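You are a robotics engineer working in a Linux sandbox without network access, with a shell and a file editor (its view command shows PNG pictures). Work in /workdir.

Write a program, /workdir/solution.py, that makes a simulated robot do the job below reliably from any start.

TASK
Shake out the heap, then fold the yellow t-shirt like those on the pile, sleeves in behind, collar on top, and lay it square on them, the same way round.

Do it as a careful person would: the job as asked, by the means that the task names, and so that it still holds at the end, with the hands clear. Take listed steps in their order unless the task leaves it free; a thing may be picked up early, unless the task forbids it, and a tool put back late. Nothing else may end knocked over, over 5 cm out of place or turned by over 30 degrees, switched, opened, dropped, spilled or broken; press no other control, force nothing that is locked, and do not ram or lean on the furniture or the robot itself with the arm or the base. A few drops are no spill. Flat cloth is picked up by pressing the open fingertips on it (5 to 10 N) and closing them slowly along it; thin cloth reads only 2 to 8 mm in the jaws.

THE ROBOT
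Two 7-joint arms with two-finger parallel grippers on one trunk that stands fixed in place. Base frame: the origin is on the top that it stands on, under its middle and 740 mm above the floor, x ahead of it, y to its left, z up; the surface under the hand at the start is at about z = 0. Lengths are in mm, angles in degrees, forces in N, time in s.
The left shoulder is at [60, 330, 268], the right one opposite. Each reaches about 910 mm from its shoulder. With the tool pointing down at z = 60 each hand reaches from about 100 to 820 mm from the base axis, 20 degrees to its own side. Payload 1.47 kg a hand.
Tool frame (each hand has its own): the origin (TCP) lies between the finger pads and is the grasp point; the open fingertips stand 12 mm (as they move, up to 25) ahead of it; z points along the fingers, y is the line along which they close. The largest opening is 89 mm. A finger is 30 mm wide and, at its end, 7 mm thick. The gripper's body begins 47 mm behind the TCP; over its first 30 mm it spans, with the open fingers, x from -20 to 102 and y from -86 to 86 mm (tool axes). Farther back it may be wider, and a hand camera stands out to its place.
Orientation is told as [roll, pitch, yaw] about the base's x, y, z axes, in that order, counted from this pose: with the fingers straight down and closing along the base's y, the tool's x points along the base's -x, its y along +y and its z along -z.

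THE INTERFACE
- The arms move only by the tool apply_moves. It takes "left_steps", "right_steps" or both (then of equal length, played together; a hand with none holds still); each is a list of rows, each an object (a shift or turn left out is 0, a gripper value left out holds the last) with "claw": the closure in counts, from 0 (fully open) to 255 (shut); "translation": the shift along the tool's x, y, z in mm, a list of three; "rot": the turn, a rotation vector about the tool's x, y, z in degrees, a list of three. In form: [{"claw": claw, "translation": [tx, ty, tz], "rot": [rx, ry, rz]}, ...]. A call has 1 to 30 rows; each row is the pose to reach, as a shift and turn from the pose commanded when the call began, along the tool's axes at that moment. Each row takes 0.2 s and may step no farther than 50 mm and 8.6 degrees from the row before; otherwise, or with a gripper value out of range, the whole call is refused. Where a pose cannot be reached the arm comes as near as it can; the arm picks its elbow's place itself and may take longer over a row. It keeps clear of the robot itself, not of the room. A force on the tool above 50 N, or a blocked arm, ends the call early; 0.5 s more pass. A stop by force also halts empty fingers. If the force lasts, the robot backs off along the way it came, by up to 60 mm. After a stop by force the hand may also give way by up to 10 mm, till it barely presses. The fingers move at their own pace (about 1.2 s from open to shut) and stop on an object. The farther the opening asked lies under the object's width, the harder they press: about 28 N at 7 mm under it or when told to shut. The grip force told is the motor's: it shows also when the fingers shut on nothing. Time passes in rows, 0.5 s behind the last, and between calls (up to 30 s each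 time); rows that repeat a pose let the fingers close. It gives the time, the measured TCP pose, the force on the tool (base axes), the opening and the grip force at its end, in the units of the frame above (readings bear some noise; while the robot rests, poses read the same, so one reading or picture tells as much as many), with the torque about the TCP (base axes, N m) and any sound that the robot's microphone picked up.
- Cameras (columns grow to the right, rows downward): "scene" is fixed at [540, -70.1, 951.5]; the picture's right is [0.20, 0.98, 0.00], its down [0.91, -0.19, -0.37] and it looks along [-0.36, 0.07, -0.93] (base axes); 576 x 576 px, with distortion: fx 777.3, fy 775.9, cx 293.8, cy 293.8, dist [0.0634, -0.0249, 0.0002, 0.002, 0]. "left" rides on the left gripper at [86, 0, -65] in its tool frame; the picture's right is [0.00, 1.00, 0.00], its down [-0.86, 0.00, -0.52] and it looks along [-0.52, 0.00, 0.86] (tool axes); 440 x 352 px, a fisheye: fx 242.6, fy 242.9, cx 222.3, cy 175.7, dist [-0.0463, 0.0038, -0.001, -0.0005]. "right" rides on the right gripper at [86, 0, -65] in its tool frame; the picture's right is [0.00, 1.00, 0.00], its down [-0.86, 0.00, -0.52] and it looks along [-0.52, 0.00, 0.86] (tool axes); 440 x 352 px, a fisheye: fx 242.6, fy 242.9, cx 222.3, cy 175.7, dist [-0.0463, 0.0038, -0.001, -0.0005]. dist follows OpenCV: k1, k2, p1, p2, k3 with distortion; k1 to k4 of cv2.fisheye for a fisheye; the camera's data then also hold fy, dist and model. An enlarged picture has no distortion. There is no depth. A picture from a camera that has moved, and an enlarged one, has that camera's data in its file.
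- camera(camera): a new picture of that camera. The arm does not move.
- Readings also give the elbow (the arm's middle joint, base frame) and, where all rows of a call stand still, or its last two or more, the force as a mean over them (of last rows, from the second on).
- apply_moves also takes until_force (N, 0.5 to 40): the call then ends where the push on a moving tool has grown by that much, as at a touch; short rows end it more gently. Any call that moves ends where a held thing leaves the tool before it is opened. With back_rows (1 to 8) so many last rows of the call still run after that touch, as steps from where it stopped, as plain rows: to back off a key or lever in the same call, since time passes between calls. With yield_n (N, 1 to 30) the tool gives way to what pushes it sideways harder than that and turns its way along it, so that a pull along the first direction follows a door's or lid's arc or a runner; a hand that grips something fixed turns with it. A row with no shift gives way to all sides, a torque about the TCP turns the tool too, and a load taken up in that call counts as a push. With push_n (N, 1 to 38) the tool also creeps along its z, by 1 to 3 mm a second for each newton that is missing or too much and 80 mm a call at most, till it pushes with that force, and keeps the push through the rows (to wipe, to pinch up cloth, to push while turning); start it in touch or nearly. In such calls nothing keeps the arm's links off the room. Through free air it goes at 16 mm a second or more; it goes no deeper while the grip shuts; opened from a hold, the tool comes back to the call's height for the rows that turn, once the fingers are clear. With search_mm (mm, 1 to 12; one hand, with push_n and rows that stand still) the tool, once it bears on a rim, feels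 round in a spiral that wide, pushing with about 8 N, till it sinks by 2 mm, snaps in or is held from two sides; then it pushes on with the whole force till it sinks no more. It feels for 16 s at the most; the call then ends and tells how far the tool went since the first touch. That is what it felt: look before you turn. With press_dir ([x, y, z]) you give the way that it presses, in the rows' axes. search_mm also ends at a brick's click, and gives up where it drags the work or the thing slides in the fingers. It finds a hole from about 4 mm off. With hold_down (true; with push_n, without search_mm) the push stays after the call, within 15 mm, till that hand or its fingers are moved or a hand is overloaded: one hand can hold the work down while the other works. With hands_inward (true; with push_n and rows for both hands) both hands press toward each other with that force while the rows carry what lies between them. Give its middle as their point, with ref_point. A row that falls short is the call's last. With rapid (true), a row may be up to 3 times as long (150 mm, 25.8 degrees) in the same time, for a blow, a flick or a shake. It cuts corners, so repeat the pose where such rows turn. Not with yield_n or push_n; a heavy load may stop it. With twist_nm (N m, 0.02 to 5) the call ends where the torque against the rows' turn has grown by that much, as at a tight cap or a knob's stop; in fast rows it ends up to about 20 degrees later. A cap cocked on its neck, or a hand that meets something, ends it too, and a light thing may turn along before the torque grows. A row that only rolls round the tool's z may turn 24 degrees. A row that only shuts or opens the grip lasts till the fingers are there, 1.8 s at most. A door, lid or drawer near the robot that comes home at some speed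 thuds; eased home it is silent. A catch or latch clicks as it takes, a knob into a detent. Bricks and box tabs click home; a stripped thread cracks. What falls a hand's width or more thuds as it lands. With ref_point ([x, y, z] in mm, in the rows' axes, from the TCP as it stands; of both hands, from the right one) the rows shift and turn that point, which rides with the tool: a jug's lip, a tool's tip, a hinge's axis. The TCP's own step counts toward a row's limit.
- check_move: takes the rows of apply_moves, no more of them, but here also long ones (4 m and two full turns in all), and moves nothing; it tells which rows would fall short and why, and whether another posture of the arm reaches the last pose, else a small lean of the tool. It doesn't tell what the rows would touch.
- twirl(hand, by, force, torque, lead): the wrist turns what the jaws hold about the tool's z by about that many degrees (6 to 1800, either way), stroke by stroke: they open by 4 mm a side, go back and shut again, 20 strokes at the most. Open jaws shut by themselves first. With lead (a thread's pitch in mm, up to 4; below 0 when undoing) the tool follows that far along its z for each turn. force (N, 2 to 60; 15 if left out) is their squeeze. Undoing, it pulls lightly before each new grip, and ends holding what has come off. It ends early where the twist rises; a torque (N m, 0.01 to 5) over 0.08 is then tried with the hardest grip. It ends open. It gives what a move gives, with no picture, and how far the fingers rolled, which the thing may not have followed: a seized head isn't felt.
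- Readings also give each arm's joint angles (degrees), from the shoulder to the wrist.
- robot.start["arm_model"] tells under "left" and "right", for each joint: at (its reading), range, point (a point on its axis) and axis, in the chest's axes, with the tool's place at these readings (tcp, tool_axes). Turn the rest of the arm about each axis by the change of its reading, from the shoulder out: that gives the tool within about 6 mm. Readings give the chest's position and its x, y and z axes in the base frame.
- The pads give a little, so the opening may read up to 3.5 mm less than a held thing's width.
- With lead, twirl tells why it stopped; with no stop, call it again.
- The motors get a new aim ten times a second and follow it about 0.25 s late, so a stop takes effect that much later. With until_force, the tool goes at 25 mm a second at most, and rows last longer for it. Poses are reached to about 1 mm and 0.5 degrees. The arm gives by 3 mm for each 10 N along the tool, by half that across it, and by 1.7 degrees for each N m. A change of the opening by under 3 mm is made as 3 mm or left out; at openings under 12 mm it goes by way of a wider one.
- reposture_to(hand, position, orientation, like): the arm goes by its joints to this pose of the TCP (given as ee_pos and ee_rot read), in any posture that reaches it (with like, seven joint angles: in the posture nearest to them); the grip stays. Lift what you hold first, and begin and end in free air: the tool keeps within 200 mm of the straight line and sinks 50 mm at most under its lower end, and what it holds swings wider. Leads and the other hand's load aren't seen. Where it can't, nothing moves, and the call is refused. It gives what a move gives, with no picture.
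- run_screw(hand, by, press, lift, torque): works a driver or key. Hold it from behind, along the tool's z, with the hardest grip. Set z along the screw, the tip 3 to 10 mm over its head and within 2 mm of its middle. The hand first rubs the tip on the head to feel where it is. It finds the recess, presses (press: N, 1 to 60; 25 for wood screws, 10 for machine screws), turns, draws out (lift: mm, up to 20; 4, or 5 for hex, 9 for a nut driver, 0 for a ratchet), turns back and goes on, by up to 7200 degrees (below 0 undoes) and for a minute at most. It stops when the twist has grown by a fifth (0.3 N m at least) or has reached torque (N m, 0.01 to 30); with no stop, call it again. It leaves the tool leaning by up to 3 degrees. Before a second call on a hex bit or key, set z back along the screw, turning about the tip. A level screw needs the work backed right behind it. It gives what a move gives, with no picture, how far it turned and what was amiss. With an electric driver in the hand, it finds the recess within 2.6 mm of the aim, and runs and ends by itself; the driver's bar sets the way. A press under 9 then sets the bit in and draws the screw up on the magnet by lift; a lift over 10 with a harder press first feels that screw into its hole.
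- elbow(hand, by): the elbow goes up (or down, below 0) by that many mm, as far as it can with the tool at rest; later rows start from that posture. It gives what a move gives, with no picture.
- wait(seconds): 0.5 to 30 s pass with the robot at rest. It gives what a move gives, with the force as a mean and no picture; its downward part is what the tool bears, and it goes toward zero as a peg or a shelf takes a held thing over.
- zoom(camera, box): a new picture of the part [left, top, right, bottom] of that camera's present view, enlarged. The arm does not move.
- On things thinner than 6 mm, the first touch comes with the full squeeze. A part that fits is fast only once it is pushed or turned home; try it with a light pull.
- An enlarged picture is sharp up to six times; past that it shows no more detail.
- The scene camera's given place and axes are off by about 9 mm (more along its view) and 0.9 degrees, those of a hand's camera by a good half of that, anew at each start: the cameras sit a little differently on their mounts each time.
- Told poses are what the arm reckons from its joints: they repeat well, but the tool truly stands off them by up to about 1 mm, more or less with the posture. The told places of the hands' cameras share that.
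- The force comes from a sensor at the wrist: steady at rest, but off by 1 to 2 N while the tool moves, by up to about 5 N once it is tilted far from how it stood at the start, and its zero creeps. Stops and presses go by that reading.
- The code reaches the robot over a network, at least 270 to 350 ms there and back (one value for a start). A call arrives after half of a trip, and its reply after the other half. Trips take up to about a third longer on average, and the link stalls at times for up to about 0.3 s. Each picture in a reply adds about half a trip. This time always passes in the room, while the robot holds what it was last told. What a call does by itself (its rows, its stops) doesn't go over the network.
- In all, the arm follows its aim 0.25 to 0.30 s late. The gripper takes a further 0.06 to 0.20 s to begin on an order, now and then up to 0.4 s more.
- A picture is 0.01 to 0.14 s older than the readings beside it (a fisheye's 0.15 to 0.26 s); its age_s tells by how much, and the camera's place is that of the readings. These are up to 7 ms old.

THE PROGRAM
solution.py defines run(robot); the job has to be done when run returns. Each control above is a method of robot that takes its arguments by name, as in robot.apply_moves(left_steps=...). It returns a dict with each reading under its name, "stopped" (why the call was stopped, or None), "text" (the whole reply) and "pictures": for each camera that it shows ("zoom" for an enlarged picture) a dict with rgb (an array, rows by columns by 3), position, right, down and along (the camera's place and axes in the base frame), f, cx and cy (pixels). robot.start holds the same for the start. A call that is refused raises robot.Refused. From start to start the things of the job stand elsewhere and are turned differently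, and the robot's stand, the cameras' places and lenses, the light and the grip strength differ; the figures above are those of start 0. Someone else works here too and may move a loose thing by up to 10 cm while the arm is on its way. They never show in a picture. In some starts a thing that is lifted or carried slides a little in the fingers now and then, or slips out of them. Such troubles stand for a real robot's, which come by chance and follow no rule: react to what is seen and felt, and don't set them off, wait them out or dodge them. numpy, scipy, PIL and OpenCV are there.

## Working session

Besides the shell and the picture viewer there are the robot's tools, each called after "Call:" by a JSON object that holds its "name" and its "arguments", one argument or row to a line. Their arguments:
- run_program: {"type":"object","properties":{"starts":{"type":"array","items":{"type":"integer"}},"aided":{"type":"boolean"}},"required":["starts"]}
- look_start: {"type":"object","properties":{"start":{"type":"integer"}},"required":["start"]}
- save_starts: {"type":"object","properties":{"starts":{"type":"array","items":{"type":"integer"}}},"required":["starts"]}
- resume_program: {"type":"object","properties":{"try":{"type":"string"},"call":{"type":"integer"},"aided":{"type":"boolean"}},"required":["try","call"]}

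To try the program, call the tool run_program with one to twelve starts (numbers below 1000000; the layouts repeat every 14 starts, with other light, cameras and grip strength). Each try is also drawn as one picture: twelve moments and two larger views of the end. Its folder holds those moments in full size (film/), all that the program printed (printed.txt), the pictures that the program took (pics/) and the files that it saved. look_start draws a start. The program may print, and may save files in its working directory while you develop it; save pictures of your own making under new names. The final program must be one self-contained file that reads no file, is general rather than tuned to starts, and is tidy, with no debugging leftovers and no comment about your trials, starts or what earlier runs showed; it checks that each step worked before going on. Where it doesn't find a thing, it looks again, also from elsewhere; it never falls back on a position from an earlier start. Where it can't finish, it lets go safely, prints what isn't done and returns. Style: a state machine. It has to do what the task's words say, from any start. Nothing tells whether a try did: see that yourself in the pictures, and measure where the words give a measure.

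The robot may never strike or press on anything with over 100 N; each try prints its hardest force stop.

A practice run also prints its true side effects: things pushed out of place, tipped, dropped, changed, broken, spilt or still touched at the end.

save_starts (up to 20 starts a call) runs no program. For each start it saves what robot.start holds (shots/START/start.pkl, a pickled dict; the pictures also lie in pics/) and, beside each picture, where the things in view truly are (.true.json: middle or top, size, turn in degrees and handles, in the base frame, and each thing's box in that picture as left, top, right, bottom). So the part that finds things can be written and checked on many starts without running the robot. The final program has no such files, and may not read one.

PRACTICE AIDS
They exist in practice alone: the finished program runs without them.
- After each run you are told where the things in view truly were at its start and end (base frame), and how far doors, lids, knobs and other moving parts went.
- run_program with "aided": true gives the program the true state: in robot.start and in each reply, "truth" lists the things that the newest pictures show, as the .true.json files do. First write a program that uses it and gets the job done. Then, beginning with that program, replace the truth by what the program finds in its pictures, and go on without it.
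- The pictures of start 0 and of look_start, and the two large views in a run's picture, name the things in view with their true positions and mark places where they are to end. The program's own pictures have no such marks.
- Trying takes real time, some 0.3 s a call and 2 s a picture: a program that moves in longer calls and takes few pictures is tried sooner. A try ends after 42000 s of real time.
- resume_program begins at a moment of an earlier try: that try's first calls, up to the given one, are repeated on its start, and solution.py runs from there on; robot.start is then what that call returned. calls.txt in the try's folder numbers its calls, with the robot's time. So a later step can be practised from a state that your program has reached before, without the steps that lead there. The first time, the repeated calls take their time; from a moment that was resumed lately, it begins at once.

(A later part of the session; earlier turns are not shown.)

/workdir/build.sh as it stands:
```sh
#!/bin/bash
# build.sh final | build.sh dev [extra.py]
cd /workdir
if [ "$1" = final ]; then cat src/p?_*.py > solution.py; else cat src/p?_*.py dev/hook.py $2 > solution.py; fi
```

```bash
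cd /workdir; cat src/p3_task.py
```

```text
# ---------------------------------------------------------------------------------------------
# The job: a state machine. Each state returns the next one.

VIEW_BOX = [60, 0, 380, 270]    # the part of a hand camera's picture that the fingers leave free
CLOTH_TOP = 4.0
HEM_PER_WIDTH = 1.75            # a shirt's width, in widths of a folded one
JAWS = 42.0                     # opening with which a pinch begins
BITE = 25.0                     # how far inside an edge the inner finger lands
CREEP = 1.0
PRESS = 0.3
SLEEVE_OUT = 15.0               # how far outside the side seam's line a sleeve is held
LOOP = 8.0                      # cloth that a fold's bend takes up
FLAP_LEAN = 25.0
TRAIL_HEIGHTS = [0, 70, 150, 200, 280, 340]     # a hand that drags cloth at such a height ...
TRAIL_GAINS = [0, 18, 72, 107, 181, 240]        # ... draws it so much farther than on the table
FOLD_DRAG_HEIGHT = 130.0
HALF_GRIP = "end"
SIDE_SHAKE = True
CARRY_BITE = 30.0
CARRY_JAWS = 50.0
CARRY_PRESS = 1.0
MOST_STEPS = 40


@dataclass
class Grip:
    """A pinch: the inner finger lands on the spot, the outer one sweeps in from the way outward."""
    spot: object
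    out: object
    yaw: float = 0.0


def trail_gain(height):
    return float(np.interp(height, TRAIL_HEIGHTS, TRAIL_GAINS))


class Job:
    def __init__(self, robot):
        self.robot = robot
        self.arms = Arms(robot)
        self.errors = {hand: np.zeros(6) for hand in HANDS}
        self.edge = self.middle = self.fold_line = None
        self.pile = self.collar_way = self.width = self.length = None
        self.view = self.shirt = None
        self.shaken = False
        self.packet_way = None      # from the folded shirt's fold to its collar
        self.tried_tips = []
        self.undone = "the table was not surveyed"

    def run(self):
        state = self.survey
        for _ in range(MOST_STEPS):
            try:
                state = state()
            except (Setback, self.robot.Refused) as setback:
                print(f"{state.__name__}: {setback}")
                state = self.let_go if state != self.let_go else None
            if state is None:
                break
        print(f"Not done: {self.undone}." if self.undone else "The shirt lies folded on the pile.")

    # Looking

    def picture(self, hand):
        return self.robot.zoom(camera=hand, box=VIEW_BOX)["pictures"]["zoom"]

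    def see(self, hand, height=CLOTH_TOP):
        return View(remounted(self.picture(hand), self.errors[hand]), self.arms.frame, height)

    def lookout(self, shift=0):
        return Aim((max(self.edge - 210, 215), self.middle + shift), 440, 180, (15, 0))

    def aside(self, hand, clear_of=None):
        """Where an idle hand waits, out of the view and away from a place."""
        away = 370 if clear_of is None else max(370, SIDE[hand] * (clear_of[1] - self.middle) + 330)
        return Aim((self.edge - 30, self.middle + SIDE[hand] * away), 330, 180)

    def travel(self, aims, jaws=None):
        """Move both hands through the air: together or one after the other, whichever is clearer."""
        ways = [[Leg(aims, jaws or {})]]
        if not self.arms.plan(ways[0]).worst > 15 and len(aims) == 2:
            for hand in HANDS:
                ways.append([Leg({hand: aims[hand]}, jaws or {}), Leg({OTHER[hand]: aims[OTHER[hand]]})])
                ways.append([Leg({hand: self.aside(hand)}, jaws or {})]
                            + [Leg({h: aims[h]}) for h in (OTHER[hand], hand)])
            ways = [self.arms.best(ways, lambda legs: legs) or ways[0]]
        self.arms.move(ways[0])

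    def stand_back(self):
        """Bring the left camera over the work and the right hand out of its view."""
        aims = {"left": self.lookout(10), "right": self.aside("right")}
        self.travel(aims, {hand: 89 for hand in HANDS})
        for hand in HANDS:
            self.arms.settle(hand, self.arms.pose[hand])

    def look_at_pile(self, height=PILE_TOP):
        centre = self.pile.centre
        self.travel({"left": self.aside("left"),
                     "right": Aim(centre + [40, 0], 340, self.arms.easy_yaw("right", centre), (8, 0))},
                    {"right": 89})
        return self.see("right", height)

    def note_pile(self, view):
        pile = view.pile()
        if pile is not None:
            self.pile = pile
            self.collar_way = view.collar_way(pile)[0]
            self.length = np.ptp(pile.points @ self.collar_way)
            self.width = np.ptp(pile.points @ leftward(self.collar_way))
        return pile is not None

    # Handling cloth

    def approach_legs(self, grips, jaws):
        return [Leg({h: Aim(g.spot + g.out * jaws / 2, z, g.yaw, level=True) for h, g in grips.items()},
                    {h: jaws for h in grips}) for z in (110, 22)]

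    def choose_grips(self, pairings, legs_of, jaws=JAWS):
        """Of some ways to share out grips, and the two yaws of each hand, the easiest for the arms."""
        options = []
        for grips in pairings:
            choices = [self.arms.yaws(h, g.spot, g.out) for h, g in grips.items()]
            for yaws in itertools.product(*choices):
                options.append({h: Grip(g.spot, g.out, yaw) for (h, g), yaw in zip(grips.items(), yaws)})
        return self.arms.best(options, lambda grips: self.approach_legs(grips, jaws) + legs_of(grips))

    def pinch(self, grips, jaws=JAWS, creep=None, press=None):
        """Press the open fingertips on the cloth, close them slowly and feel that they hold it."""
        if grips is None:
            raise Setback("the cloth is out of reach")
        creep = CREEP if creep is None else creep
        press = PRESS if press is None else press
        legs = self.approach_legs(grips, jaws)
        for i, opening in enumerate([*np.linspace(jaws, 0, 5), 0, 0]):
            drawn_back = np.interp(opening, [0, 8, 19, 33, 47, 61], [0.6, 0, -0.3, 0.1, 1.3, 3.9])
            centre = (jaws - creep * (jaws - opening)) / 2 + 0.6 * (i == 5)
            aims = {h: Aim(g.spot + g.out * centre, press - drawn_back, g.yaw, None) for h, g in grips.items()}
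            legs.append(Leg(aims, {h: opening for h in grips}, pace=8, rest=int(i == 0)))
        self.arms.move(legs)
        self.check_hold(grips)

    def holds(self, hand):
        return self.arms.jaws[hand] == 0 and self.arms.opening(hand) > 0.9

    def check_hold(self, hands):
        for hand in hands:
            if not self.holds(hand):
                raise Setback(f"the {hand} hand holds no cloth")

    def shifted(self, hands, by, lean=None, **leg):
        """A leg that shifts hands from where they are."""
        poses = {h: self.arms.pose[h] for h in hands}
        return Leg({h: Aim(p[:2] + by[:2], p[2] + by[2], p[5], lean) for h, p in poses.items()}, **leg)

    def release(self, hands, away=(0, 0)):
        """Open the fingers and draw them off the cloth."""
        opened = self.shifted(hands, [0, 0, 2], jaws={h: 34 for h in hands}, rest=2)
        self.arms.move([opened, self.shifted(hands, [*np.multiply(away, 20), 35], pace=20),
                        self.shifted(hands, [*np.multiply(away, 20), 120], (0, 0))])

    def pair(self, x, z, span, yaws, lean=(0, 0), rise=0, lead=0, **leg):
        """A leg that holds the hands abreast; the left one may be higher or nearer."""
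        return Leg({h: Aim((x - lead * (h == "left"), self.middle + SIDE[h] * span / 2),
                           z + rise * (h == "left"), yaws[h], lean) for h in HANDS}, **leg)

    def stretch(self, height, yaws, most, force, rise=0):
        """Draw the hands apart till the cloth between them is taut; tells their distance."""
        self.check_hold(HANDS)
        leg = self.pair(self.edge - 60, height, most, yaws, None, rise, pace=8)
        if not self.arms.move([leg], until_force=force):
            raise Setback("the cloth did not come taut")
        return self.arms.pose["left"][1] - self.arms.pose["right"][1] - 3 * force

    def shake(self, height, span, yaws, rise=0):
        swings = [(0, 0), (90, -40), (-40, 0), (90, -40), (-40, 0), (0, 0)]
        legs = [self.pair(self.edge - 60 + x, height + z, span, yaws, None, rise, pace=140) for x, z in swings]
        legs[-1].rest = 2
        self.arms.move(legs, rapid=True)
        self.check_hold(HANDS)

    def drag_legs(self, height, span, yaws, x, z, offset=0):
        """Hang the cloth over the table's edge and draw it smooth over that, up to x at height z."""
        return [self.pair(self.edge + 45, height - 60, span, yaws, rise=offset),
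                self.pair(self.edge + 45, 170, span, yaws, rise=offset),
                self.pair(self.edge - 90, 80, span, yaws, lead=offset),
                self.pair(x, z, span, yaws, lead=offset, pace=36)]

    def drag_end(self, flat_x):
        """Where hands stop so that cloth lies as if they had drawn it along the table to some x."""
        x = max(flat_x + 20, 170)
        return x, float(np.interp(x - flat_x, TRAIL_GAINS, TRAIL_HEIGHTS))

    # States

    def survey(self):
        """Find the table's far edge and the pile, and set the hands' cameras right."""
        arms = self.arms
        poses = {"left": np.array([320, 0, 420, 15, 0, 180.0]), "right": np.array([500, -380, 340, 0, 0, 180.0])}
        postures = {h: arms.arm[h].upright(poses[h]) for h in HANDS}
        first = max(HANDS, key=lambda h: min(arms.swing_gap(h, postures[h], arms.joints(OTHER[h])),
                                             arms.swing_gap(OTHER[h], postures[OTHER[h]], postures[h])))
        for hand in (first, OTHER[first]):
            arms.settle(hand, poses[hand])
        for shift in ((0, 0), (60, -90), (60, 110)):
            arms.move([Leg({h: Aim(p[:2] + shift, p[2], p[5], p[3:5]) for h, p in poses.items()})])
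            shots = [(hand, self.picture(hand)) for hand in HANDS]
            table = far_edge([View(picture, arms.frame, 0) for _, picture in shots])
            if table is not None:
                arms.set_room(*table, None)
                if any(self.note_pile(View(picture, arms.frame, PILE_TOP)) for _, picture in shots[::-1]):
                    break
                arms.set_room(0.0, None, None)
        else:
            self.undone = "the table's edge or the pile was not found"
            return None
        angle, self.edge = table
        self.lay_out(angle)

        x, y = self.edge - 150, self.middle
        for hand, aim in (("left", Aim((x, y + 90), 330, 250, (0, 15))),
                          ("left", Aim((x, y + 40), 260, 110, (0, -12))),
                          ("right", Aim((x, y - 30), 380, 250, (5, 14))),
                          ("right", Aim((x, y - 30), 300, 160, (12, -4)))):
            self.travel({hand: aim, OTHER[hand]: self.aside(OTHER[hand])})
            shots.append((hand, self.picture(hand)))
        self.errors = mount_errors(shots, arms.frame, self.edge)
        angle, self.edge = far_edge([View(remounted(picture, self.errors[hand]), np.eye(3), 0)
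                                     for hand, picture in shots]) or table
        self.lay_out(angle)
        self.note_pile(self.look_at_pile())
        self.undone = "the shirt is not shaken out and folded"
        return self.assess

    def lay_out(self, angle):
        """Choose the free part of the table on which the shirt is spread and folded."""
        self.arms.set_room(angle, self.edge, self.pile.centre)
        self.middle = max(self.pile.points[:, 1].max() + 255,
                          min(0, self.arms.arm["left"].shoulder[1] - 330))
        self.fold_line = float(np.clip(self.edge - 340, 75, 150))

    def assess(self):
        """Look at the shirt and take the next step that its shape allows."""
        self.stand_back()
        self.view = self.see("left")
        self.shirt = self.view.shirt()
        if self.shirt is None:
            self.undone = "the yellow shirt was not found"
            return None
        if not self.shaken:
            return self.spread
        if self.packet_way is not None and self.shirt.size.max() < self.length + 70:
            return self.carry
        self.packet_way = None
        if np.ptp(self.shirt.points[:, 1]) > 1.75 * self.length and self.shirt.area > 75000:
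            lay = Crosswise(self.shirt)
            if lay.rough < 18 and lay.skew < 10 and lay.length > 1.75 * self.length:
                if lay.width < self.width + 30:
                    return self.fold_in_half
                if self.view.print_area(self.shirt) < 400 and abs(lay.width - 1.375 * self.width) < 40:
                    return self.fold_far_side
                return self.turn_over
        if self.shirt.area > 90000 and self.shirt.hem(HEM_PER_WIDTH * self.width):
            return self.hang_by_hem
        return self.spread

    def let_go(self):
        """Put down what the hands still hold, on the table, and open them."""
        arms = self.arms
        holding = [hand for hand in HANDS if self.holds(hand)]
        empty = [hand for hand in HANDS if hand not in holding]
        if empty:
            arms.move([self.shifted(empty, [0, 0, 1], jaws={h: 40 for h in empty}, rest=2)])
            arms.move([Leg({h: Aim(arms.pose[h][:2], max(arms.pose[h][2], 130), arms.pose[h][5])
                            for h in empty})])
        if holding and any(arms.pose[h][2] > 70 for h in holding):
            if empty:
                self.travel({empty[0]: self.aside(empty[0])})
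            spots = {h: self.middle + SIDE[h] * 140 * (len(holding) - 1) for h in holding}
            arms.move([Leg({h: Aim((x, spots[h]), z, arms.pose[h][5]) for h in holding})
                       for x, z in ((self.edge - 40, 480), (self.edge - 130, 480), (self.edge - 280, 90))])
        if holding:
            self.release(holding)
        return self.assess

    def spread(self):
        """Draw the heap out by one tip, take the other end too, shake it and lay it down."""
        arms, x = self.arms, self.edge - 170

        def trail_legs(grips):
            (hand, grip), = grips.items()
            over = (grip.spot + self.shirt.centre) / 2
            stops = [(grip.spot, 120), (over, 270), ((x, self.middle - SIDE[hand] * 60), 520),
                     ((x, self.middle - SIDE[hand] * 80), 400), ((x, self.middle + SIDE[hand] * 240), 120)]
            return [Leg({hand: Aim(xy, z, grip.yaw)}) for xy, z in stops]

        tips = [t for t in self.shirt.tips() if t.xy[0] < self.edge + 5]
        tips.sort(key=lambda t: sum(np.linalg.norm(t.xy - old) < 30 for old in self.tried_tips))
        for tip, hand in itertools.product(tips, HANDS):
            other = OTHER[hand]
            self.travel({other: self.aside(other, tip.xy)})
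            first = self.choose_grips([{hand: Grip(tip.xy - 48 * tip.way, tip.way)}], trail_legs, 50)
            if first:
                self.tried_tips.append(tip.xy)
                break
        else:
            raise Setback("no tip of the shirt is within reach")
        self.pinch(first, 50, 0)
        arms.move(trail_legs(first))
        self.check_hold(first)

        watch = self.lookout(-SIDE[hand] * 130)
        watch.z = 400
        self.travel({other: watch}, {other: 89})
        trail = self.see(other).shirt()
        if trail is None:
            raise Setback("the shirt's loose end is not in view")
        end = trail.points[np.argmin(SIDE[hand] * trail.points[:, 1])]
        way = unit(end - trail.points[np.linalg.norm(trail.points - end, axis=1) < 50].mean(0))

        def yaws_of(grips):
            return {hand: first[hand].yaw, other: grips[other].yaw}

        def lay_legs(span, yaws):
            stop, height = self.drag_end(self.edge - 390)
            return self.drag_legs(480, span, yaws, stop, height) + [self.pair(stop, 30, span, yaws)]

        def lift_legs(grips):
            return [Leg({other: Aim(grips[other].spot, 120, grips[other].yaw)}),
                    self.pair(self.edge - 60, 480, 300, yaws_of(grips))]

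        second = self.choose_grips([{other: Grip(end - 45 * way, way)}],
                                   lambda grips: lift_legs(grips) + lay_legs(440, yaws_of(grips)), 50)
        self.pinch(second, 50, 0)
        yaws = yaws_of(second)
        arms.move(lift_legs(second))
        span = self.stretch(480, yaws, 620, 4)
        self.shake(480, span, yaws)
        self.shaken = True
        arms.move(lay_legs(span, yaws))
        self.release(HANDS)
        return self.assess

    def hang_by_hem(self):
        """Shake the shirt by its hem, lay its top flat, and take it by one side's two ends."""
        arms = self.arms
        a, b, out = self.shirt.hem(HEM_PER_WIDTH * self.width)
        if (a - b) @ leftward(out) * out[0] < 0:
            a, b = b, a
        along, span = unit(a - b), np.linalg.norm(a - b) - 2 * BITE + 4
        stop, height = self.drag_end(self.edge - 445)

        def yaws_of(grips):
            turn = nearest(90 - bearing(grips["left"].out), 0)
            return {h: grips[h].yaw + turn for h in HANDS}

        def lift_legs(grips):
            return [Leg({h: Aim(g.spot, 120, g.yaw) for h, g in grips.items()}),
                    self.pair(self.edge - 60, 490, span, yaws_of(grips))]

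        def lay_legs(grips):
            return (self.drag_legs(490, span, yaws_of(grips), stop, height)
                    + [self.pair(stop, 130, span, yaws_of(grips))])

        ends = Grip(a - BITE * along - 19 * out, along), Grip(b + BITE * along - 19 * out, -along)
        grips = self.choose_grips(
            [dict(zip(HANDS, ends))],
            lambda grips: lift_legs(grips) + lay_legs(grips) + [Leg({"right": Aim(
                (stop + 20, self.middle - 200), 130, yaws_of(grips)["right"] + 90)})])
        self.pinch(grips)
        arms.move(lift_legs(grips))
        self.shake(490, span, yaws_of(grips))
        arms.move(lay_legs(grips))
        self.release(["left"])
        self.check_hold(["right"])

        self.travel({"left": self.lookout(40)}, {"left": 89})
        top = self.see("left").shirt()
        corner = arms.pose["right"].copy()
        sleeve = top and self.sleeve_grip(top, Line(np.array([0, -1.0]), BITE - corner[1]), np.array([1.0, 0]))
        if sleeve is None:
            raise Setback("the sleeve was not found")

        def turn_legs(grips):
            yaws = {"left": grips["left"].yaw, "right": corner[5]}
            half = {"left": ((self.edge - 10, self.middle + 50), 330),
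                    "right": ((self.edge - 240, self.middle - 160), 310)}
            return [Leg({"left": Aim(sleeve.spot, 130, yaws["left"])}),
                    Leg({h: Aim(*half[h], yaws[h] + 45) for h in HANDS}),
                    self.pair(self.edge - 60, 440, 340, {h: yaws[h] + 90 for h in HANDS}, rise=BITE + SLEEVE_OUT)]

        grips = self.choose_grips([{"left": sleeve}], lambda grips: turn_legs(grips) + self.side_lay_legs(
            390, {"left": grips["left"].yaw + 90, "right": corner[5] + 90}))
        self.pinch(grips)
        arms.move(turn_legs(grips))
        return self.lay_and_fold_near_side

    def sleeve_grip(self, shape, seam, up):
        """The grip on a sleeve's upper edge, a little outside the line of the side seam."""
        turn = np.sign(leftward(up) @ seam.normal)
        top = (shape.points @ up).max()
        for outside in np.arange(SLEEVE_OUT, -26, -10):
            line = seam.shifted(outside)
            across = line.meet(Line(up, top - 60)) @ leftward(up)
            reach = shape.reach(up, [across, across + 8 * turn]).min()
            spot = line.meet(Line(up, reach - 16))
            if reach > top - 110 and spot[0] < self.edge - 8:
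                return Grip(spot, seam.normal)
        return None

    def turn_over(self):
        """Take the shirt by its far side, to lay it down again with the other face up."""
        lay = Crosswise(self.shirt)
        sleeve = self.sleeve_grip(self.shirt, lay.far, lay.axis)
        if sleeve is None:
            return self.spread
        corner = Grip(lay.far.shifted(-BITE).meet(lay.hem.shifted(-19)), lay.out)

        def yaws_of(grips):
            return {h: g.yaw - bearing(lay.out) for h, g in grips.items()}

        def lift_legs(grips):
            return [Leg({h: Aim(g.spot, 120, g.yaw) for h, g in grips.items()}),
                    self.pair(self.edge - 60, 440, 360, yaws_of(grips), rise=BITE + SLEEVE_OUT)]

        grips = self.choose_grips([{"left": sleeve, "right": corner}],
                                  lambda grips: lift_legs(grips) + self.side_lay_legs(390, yaws_of(grips)))
        self.pinch(grips)
        self.arms.move(lift_legs(grips))
        return self.lay_and_fold_near_side

    def side_lay_legs(self, span, yaws):
        offset = BITE + SLEEVE_OUT
        flap = (HEM_PER_WIDTH - 1) / 2 * self.width - BITE
        x = self.fold_line - flap + trail_gain(FOLD_DRAG_HEIGHT)
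        end = self.fold_line + flap - LOOP
        return self.drag_legs(440, span, yaws, x, FOLD_DRAG_HEIGHT, offset) + [
            self.pair((x + end) / 2, 45, span, yaws, (-FLAP_LEAN / 2, 0), rise=offset * 0.7, pace=25),
            self.pair(end, 12, span, yaws, (-FLAP_LEAN, 0), lead=-offset, pace=20)]

    def lay_and_fold_near_side(self):
        """Draw the shirt that hangs by its side onto the table, and fold that side back over it."""
        yaws = {h: self.arms.pose[h][5] for h in HANDS}
        span = self.stretch(440, yaws, 470, 2.5, BITE + SLEEVE_OUT)
        if SIDE_SHAKE:
            self.shake(440, span, yaws, BITE + SLEEVE_OUT)
        self.arms.move(self.side_lay_legs(span, yaws))
        self.check_hold(HANDS)
        self.release(HANDS, (1, 0))
        return self.assess

    def fold_legs(self, grips, line, shift, height):
        """Carry the grips over a line and down on its other side."""
        legs = []
        for angle in (40, 90, 135, 180):
            aims = {}
            for hand, grip in grips.items():
                radius = line.beyond(grip.spot)
                xy = grip.spot + shift + line.normal * (radius * (np.cos(np.radians(angle)) - 1) + LOOP * angle / 180)
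                z = 0.75 * radius * np.sin(np.radians(angle)) + height * angle / 180
                aims[hand] = Aim(xy, z, grip.yaw, line.normal * FLAP_LEAN * max(angle / 90 - 1, 0))
            legs.append(Leg(aims, pace=28))
        return legs

    def fold_far_side(self):
        """Fold the far side and its sleeve onto the back."""
        lay = Crosswise(self.shirt)
        sleeve = self.sleeve_grip(self.shirt, lay.far, lay.axis)
        if sleeve is None:
            return self.turn_over
        corner = Grip(lay.far.shifted(-BITE).meet(lay.hem.shifted(-19)), lay.out)
        line = Line(lay.out, self.width - lay.near.level)
        shift = lay.out * (1 - CREEP) * JAWS / 2
        grips = self.choose_grips([{"left": sleeve, "right": corner}],
                                  lambda grips: self.fold_legs(grips, line, shift, 12))
        self.pinch(grips)
        self.arms.move(self.fold_legs(grips, line, shift, 12))
        self.check_hold(HANDS)
        self.release(HANDS, -lay.out)
        return self.assess

    def fold_in_half(self):
        """Fold the hem up onto the shoulders."""
        lay = Crosswise(self.shirt)
        line = Line(-lay.axis, -(lay.top - lay.length / 2 - 10))
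        if HALF_GRIP == "end":
            near, far = (Grip(lay.hem.shifted(-BITE).meet(side.shifted(-26)), -lay.axis) for side in (lay.near, lay.far))
        elif HALF_GRIP == "side":
            near, far = (Grip(lay.hem.shifted(-19).meet(side.shifted(-BITE)), side.normal) for side in (lay.near, lay.far))
        else:
            near, far = (Grip(lay.hem.shifted(-26).meet(side.shifted(-26)), unit(side.normal - lay.axis)) for side in (lay.near, lay.far))
        shift = -lay.axis * (1 - CREEP) * JAWS / 2 * (HALF_GRIP == "end")
        grips = self.choose_grips([{"left": far, "right": near}, {"left": near, "right": far}],
                                  lambda grips: self.fold_legs(grips, line, shift, 20))
        self.pinch(grips, press=PRESS + 0.7)
        self.arms.move(self.fold_legs(grips, line, shift, 20))
        self.check_hold(HANDS)
        self.release(HANDS, lay.axis)
        self.packet_way = lay.axis
        return self.assess

    def carry(self):
        """Lift the folded shirt by its fold and lay it on the pile, collar up."""
        packet = self.shirt
        way = heading(nearest(packet.angle, bearing(self.packet_way), 90))
        depth = packet.points @ way
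        length = np.ptp(depth)
        spot = packet.centre + way * (depth.min() + CARRY_BITE - packet.centre @ way)
        self.undone = "the folded shirt is not on the pile"
        self.note_pile(self.look_at_pile())
        collar, hang = self.collar_way, length - CARRY_BITE
        turn = nearest(bearing(collar) - bearing(-way), 0)
        end = self.pile.centre - collar * (length / 2 - CARRY_BITE + 4)

        def lift_legs(grips):
            yaw = grips["right"].yaw
            legs = [Leg({"right": Aim(spot + way * hang * (1 - np.cos(a)), hang * np.sin(a) * 1.05, yaw)}, pace=30)
                    for a in np.radians([30, 60, 85])]
            high = PILE_TOP + hang + 35
            return legs + [Leg({"right": Aim(spot + way * hang * 0.8, high, yaw)}, pace=30),
                           Leg({"right": Aim(end + collar * (hang + 5), high, yaw + turn, collar * 15)}, pace=30, rest=2)]

        def lay_legs(grips):
            yaw = grips["right"].yaw + turn
            stops = [(hang + 5, hang + 12, 15), (0.75 * hang, 0.9 * hang, 25), (0.3 * hang, 0.55 * hang, 35),
                     (0.07 * hang, 0.25 * hang, 35), (0, 8, 35)]
            return [Leg({"right": Aim(end + collar * back, PILE_TOP + z, yaw, collar * lean)}, pace=22)
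                    for back, z, lean in stops]

        grips = self.choose_grips([{"right": Grip(spot, -way)}],
                                  lambda grips: lift_legs(grips) + lay_legs(grips), CARRY_JAWS)
        self.pinch(grips, CARRY_JAWS, press=CARRY_PRESS)
        self.arms.move(lift_legs(grips))
        self.check_hold(grips)
        self.see("right", PILE_TOP)
        self.arms.move(lay_legs(grips))
        self.release(["right"], -collar)
        return self.inspect

    def inspect(self):
        self.look_at_pile(PILE_TOP + 15)
        self.undone = None
        return None


def run(robot):
    Job(robot).run()
```

```bash
cd /workdir; cat dev/hook.py; echo ------; cat dev/mock.py; echo -----; cat dev/tv.py; cat dev/mont.py
```

```text
# ---- dev hook ----
import os as _os,sys as _sys,pickle as _pk,time as _time,traceback as _tb
np.set_printoptions(precision=1,suppress=True,linewidth=220)
class Spy:
    def __init__(s,r): s._r=r; s.start=r.start; s.Refused=r.Refused; s.n=0; s.t0=_time.time(); s.k=0; s.job=None; s.state=''; s.truth=None
    def _log(s,name,o):
        s.n+=1
        if o.get('truth'): s.truth=o['truth']
        if 'left_ee_pos' in o and name not in('zoom','camera'):
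            f=lambda h:f"{h[0]} {np.round(o[h+'_ee_pos']).astype(int).tolist()} F{np.round(o[h+'_contact_force']).astype(int).tolist()} o{o[h+'_opening']}"
            print(f"   #{s.n} t={o['time_s']} [{_time.time()-s.t0:.0f}] {name[:5]} {f('left')} {f('right')}",(o['stopped'] or '')[:110])
        return o
    def __getattr__(s,name):
        return lambda **k: s._log(name,getattr(s._r,name)(**k))
    def zoom(s,**k):
        o=s._log('zoom',s._r.zoom(**k)); j=s.job
        if j.edge is not None and j.errors['left'].any():
            s.k+=1; h=k['camera']; name=f"v{s.k:02d}_{s.state}"
            T={x['name']:x for x in s.truth or []}
            _pk.dump(dict(pic=remounted(o['pictures']['zoom'],j.errors[h]),frame=j.arms.frame,edge=j.edge,truth=T,call=s.n,pose=dict(j.arms.pose),mem=mem(j)),open(name+'.pkl','wb'))
            y=T.get('yellow t-shirt'); print(f'   #{s.n} pic',name,y and (np.int_(y['own_corners']).tolist(),y['neck'],y['lies_open'],y['top_z']))
        return o
def mem(j):
    return dict(errors=j.errors,edge=j.edge,middle=j.middle,fold_line=j.fold_line,angle=-bearing(j.arms.frame[:2,0]),pile=j.pile.pixels,collar_way=j.collar_way,width=j.width,length=j.length,shaken=j.shaken,packet_way=j.packet_way)
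def _wrap(name):
    f=getattr(Job,name)
    def g(self):
        self.robot.state=name; print('==',name)
        if name in STOP_AT: self.undone='dev stop'; return None
        r=f(self)
        if name=='survey' and r: print('   edge',round(self.edge),'mid',round(self.middle),'pile',self.pile.centre,round(self.width),round(self.length),self.collar_way,self.errors)
        if name=='assess' and self.shirt is not None:
            s=self.shirt; print('   shape',int(s.area),s.centre,s.size,'fill %.2f'%s.fill,'print',int(self.view.print_area(s)),[round(float(t.cover),2) for t in s.tips()][:4])
            try:
                l=Crosswise(s); print('   cross w %.0f len %.0f skew %.1f rough %.0f/%.0f/%.0f near %.0f ang %.1f'%(l.width,l.length,l.skew,l.near.rough,l.far.rough,l.hem.rough,-l.near.level,bearing(l.out)))
            except Exception as e: pass
        if self.arms.reading['time_s']>TIME_LIMIT and name=='assess': self.undone='dev time limit'; return None
        return r
    g.__name__=name; setattr(Job,name,g)
STOP_AT=(); TIME_LIMIT=330; VARIANTS={}
for _n in [n for n in('survey','assess','let_go','spread','hang_by_hem','turn_over','lay_and_fold_near_side','fold_far_side','fold_in_half','carry','inspect','nudge','tug','search') if hasattr(Job,n)]: _wrap(_n)
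_move=Arms.move
def _mv(self,legs,**k):
    try: return _move(self,legs,**k)
    except Setback as e:
        p=self.plan(legs); print('   !! move',e,'worst %.0f'%p.worst,self.pose,[self.joints(h) for h in HANDS],[(h,a) for l in legs[-1:] for h,a in l.aims.items()]); raise
Arms.move=_mv
def run(robot):
    if not hasattr(robot,'mock'):
        _sys.stdout=open('log.txt','w',buffering=1)
        S=int(_os.getcwd().split('start')[-1].split('_')[0])
        globals().update(VARIANTS.get(S,{})); print('start',S,VARIANTS.get(S))
    spy=Spy(robot); spy.job=Job(spy)
    if hasattr(robot,'mock'): robot.spy=spy
    try: spy.job.run()
    except Exception: _tb.print_exc(file=_sys.stdout)
------
"kinematic mock with scripted cloth outlines, to catch bugs and check reach"
import pickle,sys,os,time
src=open(os.environ.get('SRC','/workdir/solution.py')).read(); exec(src)
LAY={0:(45,403,(143,-528),185,(265,-276)),1:(0,503,(256,-484),177,(369,-226)),3:(0,503,(281,-333),179,(359,-59)),4:(0,503,(285,-330),186,(360,-55)),6:(0,503,(264,-434),176,(313,-166)),7:(0,453,(172,-569),188,(311,-318)),8:(0,453,(198,-584),179,(269,-308)),10:(0,503,(296,-334),179,(344,-24)),11:(0,453,(216,-575),184,(303,-295)),12:(0,503,(320,-339),172,(386,-54))}
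HALF=np.array([(0,177),(290,177),(295,215),(375,260),(435,138),(465,75),(465,0)],float); SHIRT=np.vstack([HALF,HALF[::-1]*[1,-1]])
HEAP=np.array([(118,-62),(80,30),(10,95),(-22,104),(-60,50),(-80,20),(-119,0),(-100,-30),(-50,-70),(30,-95),(70,-80)],float)
class Mock:
    mock=True
    class Refused(Exception): pass
    def __init__(s,S,flip=False):
        s.start=pickle.load(open(f'/workdir/shots/{S}/start.pkl','rb')); s.L=LAY[S]; s.A=Arms(s); s.j={h:s.A.joints(h) for h in HANDS}; s.t=0; s.o={h:88. for h in HANDS}; s.done=[]; s.flip=flip
        s.B=Arms(s); s.B.set_room(s.L[0],s.L[1],np.array(s.L[2])); s.low=(99,'');s.lean={}
    def read(s,stopped=None):
        r={'time_s':round(s.t,1),'stopped':stopped}
        for h in HANDS:
            _,_,tip,R=s.A.arm[h].chain(s.j[h][None]); r[h+'_ee_pos']=tip[0]-25*R[0][:,2]; r[h+'_ee_rot']=Rotation.from_matrix(R[0]@TOOL_DOWN).as_euler('xyz',degrees=True)
            r[h+'_joint angles']=s.j[h]; r[h+'_opening']=max(s.o[h],3.); r[h+'_contact_force']=[0,0,0]
        return r
    def watch(s):
        b={h:s.B.arm[h].balls(s.j[h][None]) for h in HANDS}; st=s.spy.state
        g=[gaps(b['left'],BALL_RADII,b['right'],BALL_RADII)[0,0]]+[s.B.room_gap(b[h])[0] for h in HANDS]
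        ln=[np.degrees(np.arccos(-s.A.arm[h].chain(s.j[h][None])[3][0][2,2].clip(-1,1))) for h in HANDS]
        e=s.lean.setdefault(st,[99,99,99,0,0]); s.lean[st]=[min(a,int(x)) for a,x in zip(e,g)]+[max(a,int(x)) for a,x in zip(e[3:],ln)]
    def apply_moves(s,rapid=False,until_force=None,**k):
        base={h:s.A.arm[h].chain(s.j[h][None])[2:] for h in HANDS}; n=len(next(iter(k.values()))); assert n<=30; prev={h:(np.zeros(3),np.zeros(3)) for h in HANDS}
        for i in range(n):
            for key,rows in k.items():
                h=key[:-6]; row=rows[i]; R0=base[h][1][0]; t=np.array(row['translation']); rv=np.array(row['rot'])
                da=np.degrees((Rotation.from_rotvec(prev[h][1],degrees=True).inv()*Rotation.from_rotvec(rv,degrees=True)).magnitude())
                if np.linalg.norm(t-prev[h][0])>50*(3 if rapid else 1) or da>8.6*(3 if rapid else 1): raise s.Refused(f'row too long {np.linalg.norm(t-prev[h][0])} {da}')
                prev[h]=(t,rv); R=R0@Rotation.from_rotvec(rv,degrees=True).as_matrix(); tip=base[h][0][0]-25*R0[:,2]+R0@t+25*R[:,2]
                for it in range(4):
                    P,ax,p,Rc=s.A.arm[h].chain(s.j[h][None]); e=np.r_[(tip-p[0])/300,Rotation.from_matrix(R@Rc[0].T).as_rotvec()]
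                    J=np.c_[np.cross(ax[0],p[0]-P[0])/300,ax[0]].T; s.j[h]=s.j[h]+np.degrees(np.linalg.pinv(J,1e-3)@e)*(.5 if it==0 else 1)
                    lim=np.array(s.start['arm_model'][h]['range']); s.j[h]=np.clip(s.j[h],lim[:,0],lim[:,1])
                if 'claw' in row: s.o[h]=88.8*(1-row['claw']/255)
            s.t+=.2; s.watch()
            if until_force and i>=(9 if s.spy.state=='spread' else 3): s.t+=.85; return s.read('touch')
        s.t+=.85; return s.read()
    def reposture_to(s,hand,position,orientation,like):
        a=s.j[hand].copy()
        for f in np.linspace(0,1,10): s.j[hand]=a+f*(np.array(like)-a); s.watch()
        s.t+=3; return s.read()
    def zoom(s,camera,box):
        ang,E,pc,pw,hc=s.L; j=s.spy.job; st=s.spy.state; im=np.zeros((1400,1700,3),np.uint8); im[:]=(35,60,35)
        def poly(P,c): cv2.fillPoly(im,[np.round(np.c_[800-np.array(P)[:,1],900-np.array(P)[:,0]]).astype(np.int32)],c)
        rect=lambda a,b,c,d:[(a,c),(b,c),(b,d),(a,d)]
        poly(rect(E-700,E,-900,800),(90,125,150)); poly(rect(E-480,E-30,pc[1]+415,pc[1]+990),(65,100,70))
        for k in range(9): poly(rect(E-455+50*k,E-453+50*k,pc[1]+440,pc[1]+965),(110,140,110)); poly(rect(E-455,E-55,pc[1]+440+50*k,pc[1]+442+50*k),(110,140,110))
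        C=j.middle or 0; x0=j.fold_line or 0; Y=(170,125,35); last=[x for x in s.done if x not in('assess','survey','let_go')]
        if st!='assess' and st not in s.done[-1:]: pass
        prev=s.prev if st=='assess' else None
        if st=='spread': sg=1 if j.arms.jaws['left']==0 else -1; poly([(E-170,C+240*sg),(E-110,C-100*sg),(E-190,C-220*sg),(E-240,C-100*sg)],Y)
        elif st=='hang_by_hem': poly(np.clip(SHIRT,[200,-999],999)+[E-445-19,C],Y)
        elif prev=='spread': poly((np.array([(0,177),(0,-177),(-260,-177),(-300,-230),(-330,-170),(-330,170),(-300,230),(-260,177)])@Rotation.from_euler('z',12,degrees=True).as_matrix()[:2,:2])+[E-85,C],Y)
        elif prev=='lay_and_fold_near_side':
            poly(np.clip(SHIRT[:,::-1],[-101,-999],999)+[x0+101,C-215],Y)
            if s.flip: poly(rect(x0+80,x0+125,C+80,C+125),(150,50,40)); s.flip=False
        elif prev=='fold_far_side': poly(np.clip(SHIRT[:,::-1],[-101,-999],[101,999])+[x0+101,C-215],Y)
        elif prev=='fold_in_half': poly(rect(x0,x0+202,C+10,C+250),Y)
        elif st in('assess','survey'): poly(HEAP+hc,Y)
        _,_,tip,R=s.B.arm[camera].chain(s.j[camera][None]); R=R[0]; pos=tip[0]+R@[86,0,-90]; ax=np.array([R@[0,1,0],R@[-.856,0,-.517],R@[-.517,0,.856]])
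        K=np.array([[197.5,0,225],[0,197.5,291],[0,0,1]]); Hm=lambda z:K@ax@np.c_[[0,-1,0],[-1,0,0],np.array([900,800,z])-pos]
        out=cv2.warpPerspective(im,Hm(0),(440,440)); im[:]=0; w=heading(pw); poly([np.array(pc)+a*w+b*leftward(w) for a,b in rect(-114,114,-101,101)],(130,50,40)); poly([np.array(pc)+a*w+b*leftward(w) for a,b in rect(60,64,-40,40)],(80,30,25))
        top=cv2.warpPerspective(im,Hm(40),(440,440)); out=np.where(top[...,:1]>60,top,out); F=s.B.frame; s.t+=.5
        return {**s.read(),'pictures':{'zoom':dict(rgb=out,position=F.T@pos,right=F.T@ax[0],down=F.T@ax[1],along=F.T@ax[2],f=197.5,cx=225,cy=291)}}
    prev=None
if __name__=='__main__':
    os.makedirs('/tmp/mock',exist_ok=True); os.chdir('/tmp/mock')
    for kv in sys.argv[2:]: k,v=kv.split('='); globals()[k]=eval(v)
    for S in sys.argv[1].split(','):
        m=Mock(int(S.rstrip('f')),S.endswith('f')); t=time.time(); out=sys.stdout; sys.stdout=open(f'/tmp/mock/log{S}.txt','w')
        Spy.__setattr__=lambda s,k,v:(setattr(m,'prev',s.__dict__.get('state')) if k=='state' else None,object.__setattr__(s,k,v))[0]
        MOST_STEPS=16; run(m); sys.stdout.close(); sys.stdout=out; L=open(f'/tmp/mock/log{S}.txt').read().split('\n')
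        print(S,f'cpu {time.time()-t:.0f} sim {m.t:.0f}',' '.join(l[3:9] for l in L if l.startswith('==') and 'assess' not in l),'|',L[-2][:150]); print('    ',{k[:8]:v for k,v in m.lean.items()})
-----
import pickle,glob,sys
exec(''.join(open(f'src/{f}.py').read() for f in('p0_head','p1_motion','p2_vision')))
np.set_printoptions(precision=2,suppress=True,linewidth=200)
sys.path.insert(0,'dev'); from mont import mont
I=np.eye(3)
def ip(x): return tuple(np.round(to_pixels(x)).astype(int).tolist())
import sys,glob,pickle,numpy as np,cv2,os
from PIL import Image
def load(f):
    if f.endswith('.pkl'):
        d=pickle.load(open(f,'rb')); d=d[0] if isinstance(d,tuple) else d
        return d['rgb'] if isinstance(d,dict) else d
    return np.array(Image.open(f).convert('RGB'))
def mont(ims,labels,cols,w,out='/tmp/m0.png'):
    h=int(w*max(i.shape[0]/i.shape[1] for i in ims)); rows=-(-len(ims)//cols)
    M=np.zeros((rows*h,cols*w,3),np.uint8)
    for k,(im,l) in enumerate(zip(ims,labels)):
        hh=int(w*im.shape[0]/im.shape[1]); im=cv2.resize(np.ascontiguousarray(im),(w,hh),interpolation=cv2.INTER_AREA if w<im.shape[1] else cv2.INTER_CUBIC)
        cv2.putText(im,l,(3,13),0,.45,(0,0,0),3);cv2.putText(im,l,(3,13),0,.45,(255,255,255),1)
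        M[k//cols*h:k//cols*h+hh,k%cols*w:k%cols*w+w]=im
    Image.fromarray(M).save(out)
if __name__=='__main__':
    cols,w=int(sys.argv[1]),int(sys.argv[2]); fs=sys.argv[3:]
    mont([load(f) for f in fs],[f.replace('runs/','').replace('start','s').replace('.pkl','').replace('.png','') for f in fs],cols,w)
```

```bash
cd /workdir; ./build.sh dev; time python3 dev/mock.py 0,1,3f,4,6,7,8,10,11,12
```

```text
0 cpu 13 sim 217 survey spread let_go spread let_go spread let_go spread let_go spread let_go | Not done: the shirt is not shaken out and folded.
     {'survey': [99, 9, 20, 15, 14], 'assess': [99, 28, 28, 14, 22], 'spread': [89, 12, 16, 20, 17], 'let_go': [99, 32, 15, 0, 23]}
1 cpu 16 sim 196 survey spread hang_b lay_an fold_f fold_i carry inspec | The shirt lies folded on the pile.
     {'survey': [99, 99, 30, 14, 15], 'assess': [29, 22, 23, 15, 23], 'spread': [95, 22, 6, 23, 25], 'hang_by_': [16, 45, 21, 14, 23], 'lay_and_': [99, 19, 18, 17, 17], 'fold_far': [99, 45, 45, 13, 8], 'fold_in_': [11, 41, 47, 16, 18], 'carry': [94, 99, 17, 13, 35], 'inspect': [99, 99, 39, 0, 14]}
3f cpu 18 sim 225 survey spread hang_b lay_an turn_o lay_an fold_f fold_i carry inspec | The shirt lies folded on the pile.
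     {'survey': [99, 99, 27, 27, 15], 'assess': [30, 24, 30, 16, 22], 'spread': [99, 24, 22, 22, 24], 'hang_by_': [20, 45, 19, 14, 17], 'lay_and_': [99, 19, 21, 24, 25], 'turn_ove': [99, 45, 45, 13, 0], 'fold_far': [99, 45, 45, 13, 9], 'fold_in_': [19, 26, 46, 25, 16], 'carry': [59, 99, 21, 13, 35], 'inspect': [99, 99, 44, 0, 14]}
4 cpu 15 sim 197 survey spread hang_b lay_an fold_f fold_i carry inspec | The shirt lies folded on the pile.
     {'survey': [99, 99, 22, 14, 15], 'assess': [32, 22, 22, 15, 21], 'spread': [99, 33, 19, 25, 22], 'hang_by_': [20, 45, 19, 14, 17], 'lay_and_': [99, 16, 31, 24, 16], 'fold_far': [99, 26, 45, 13, 9], 'fold_in_': [18, 23, 46, 25, 16], 'carry': [52, 99, 23, 13, 34], 'inspect': [99, 99, 48, 0, 14]}
6 cpu 16 sim 201 survey spread hang_b lay_an fold_f fold_i carry inspec | The shirt lies folded on the pile.
     {'survey': [99, 99, 33, 14, 15], 'assess': [33, 30, 26, 15, 23], 'spread': [72, 29, 9, 22, 25], 'hang_by_': [12, 45, 24, 16, 23], 'lay_and_': [99, 16, 23, 17, 17], 'fold_far': [99, 45, 45, 13, 8], 'fold_in_': [9, 38, 47, 25, 16], 'carry': [95, 99, 17, 13, 34], 'inspect': [99, 99, 34, 0, 13]}
7 cpu 17 sim 201 survey spread hang_b lay_an fold_f fold_i carry let_go carry inspec | The shirt lies folded on the pile.
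     {'survey': [99, 99, 27, 14, 14], 'assess': [32, 54, 28, 15, 21], 'spread': [18, 25, 20, 22, 22], 'hang_by_': [10, 45, 22, 14, 7], 'lay_and_': [99, 23, 33, 24, 24], 'fold_far': [99, 45, 45, 18, 11], 'fold_in_': [18, 33, 46, 16, 23], 'carry': [99, 99, 28, 13, 35], 'let_go': [99, 99, 56, 0, 7], 'inspect': [99, 99, 44, 0, 10]}
8 cpu 17 sim 218 survey spread hang_b lay_an fold_f fold_i carry let_go carry inspec | The shirt lies folded on the pile.
     {'survey': [99, 99, 24, 14, 14], 'assess': [34, 54, 31, 15, 20], 'spread': [11, 31, 16, 31, 22], 'hang_by_': [10, 45, 22, 14, 7], 'lay_and_': [99, 23, 33, 24, 24], 'fold_far': [99, 45, 45, 18, 4], 'fold_in_': [16, 33, 46, 17, 23], 'carry': [99, 99, 17, 13, 34], 'let_go': [99, 99, 46, 0, 0], 'inspect': [99, 99, 99, 0, 14]}
10 cpu 16 sim 196 survey spread hang_b lay_an fold_f fold_i carry inspec | The shirt lies folded on the pile.
     {'survey': [99, 99, 22, 15, 15], 'assess': [45, 23, 31, 15, 22], 'spread': [99, 21, 23, 22, 23], 'hang_by_': [20, 45, 22, 14, 17], 'lay_and_': [99, 20, 37, 22, 16], 'fold_far': [99, 40, 45, 13, 8], 'fold_in_': [16, 35, 46, 16, 12], 'carry': [60, 99, 19, 13, 34], 'inspect': [99, 99, 23, 0, 13]}
11 cpu 16 sim 198 survey spread hang_b lay_an fold_f fold_i carry inspec | The shirt lies folded on the pile.
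     {'survey': [99, 99, 23, 14, 14], 'assess': [30, 51, 28, 17, 21], 'spread': [15, 21, 16, 22, 22], 'hang_by_': [10, 45, 21, 14, 7], 'lay_and_': [99, 23, 33, 24, 24], 'fold_far': [99, 45, 45, 18, 12], 'fold_in_': [15, 32, 47, 24, 17], 'carry': [65, 99, 12, 13, 34], 'inspect': [99, 99, 72, 0, 14]}
12 cpu 16 sim 197 survey spread hang_b lay_an fold_f fold_i carry inspec | The shirt lies folded on the pile.
     {'survey': [99, 99, 37, 14, 15], 'assess': [33, 24, 30, 15, 22], 'spread': [99, 33, 22, 25, 23], 'hang_by_': [21, 45, 21, 14, 19], 'lay_and_': [99, 18, 25, 24, 16], 'fold_far': [99, 29, 45, 13, 9], 'fold_in_': [18, 25, 46, 25, 16], 'carry': [55, 99, 21, 13, 34], 'inspect': [99, 99, 44, 0, 13]}
real	2m39.805s
user	4m26.661s
sys	0m18.159s
```

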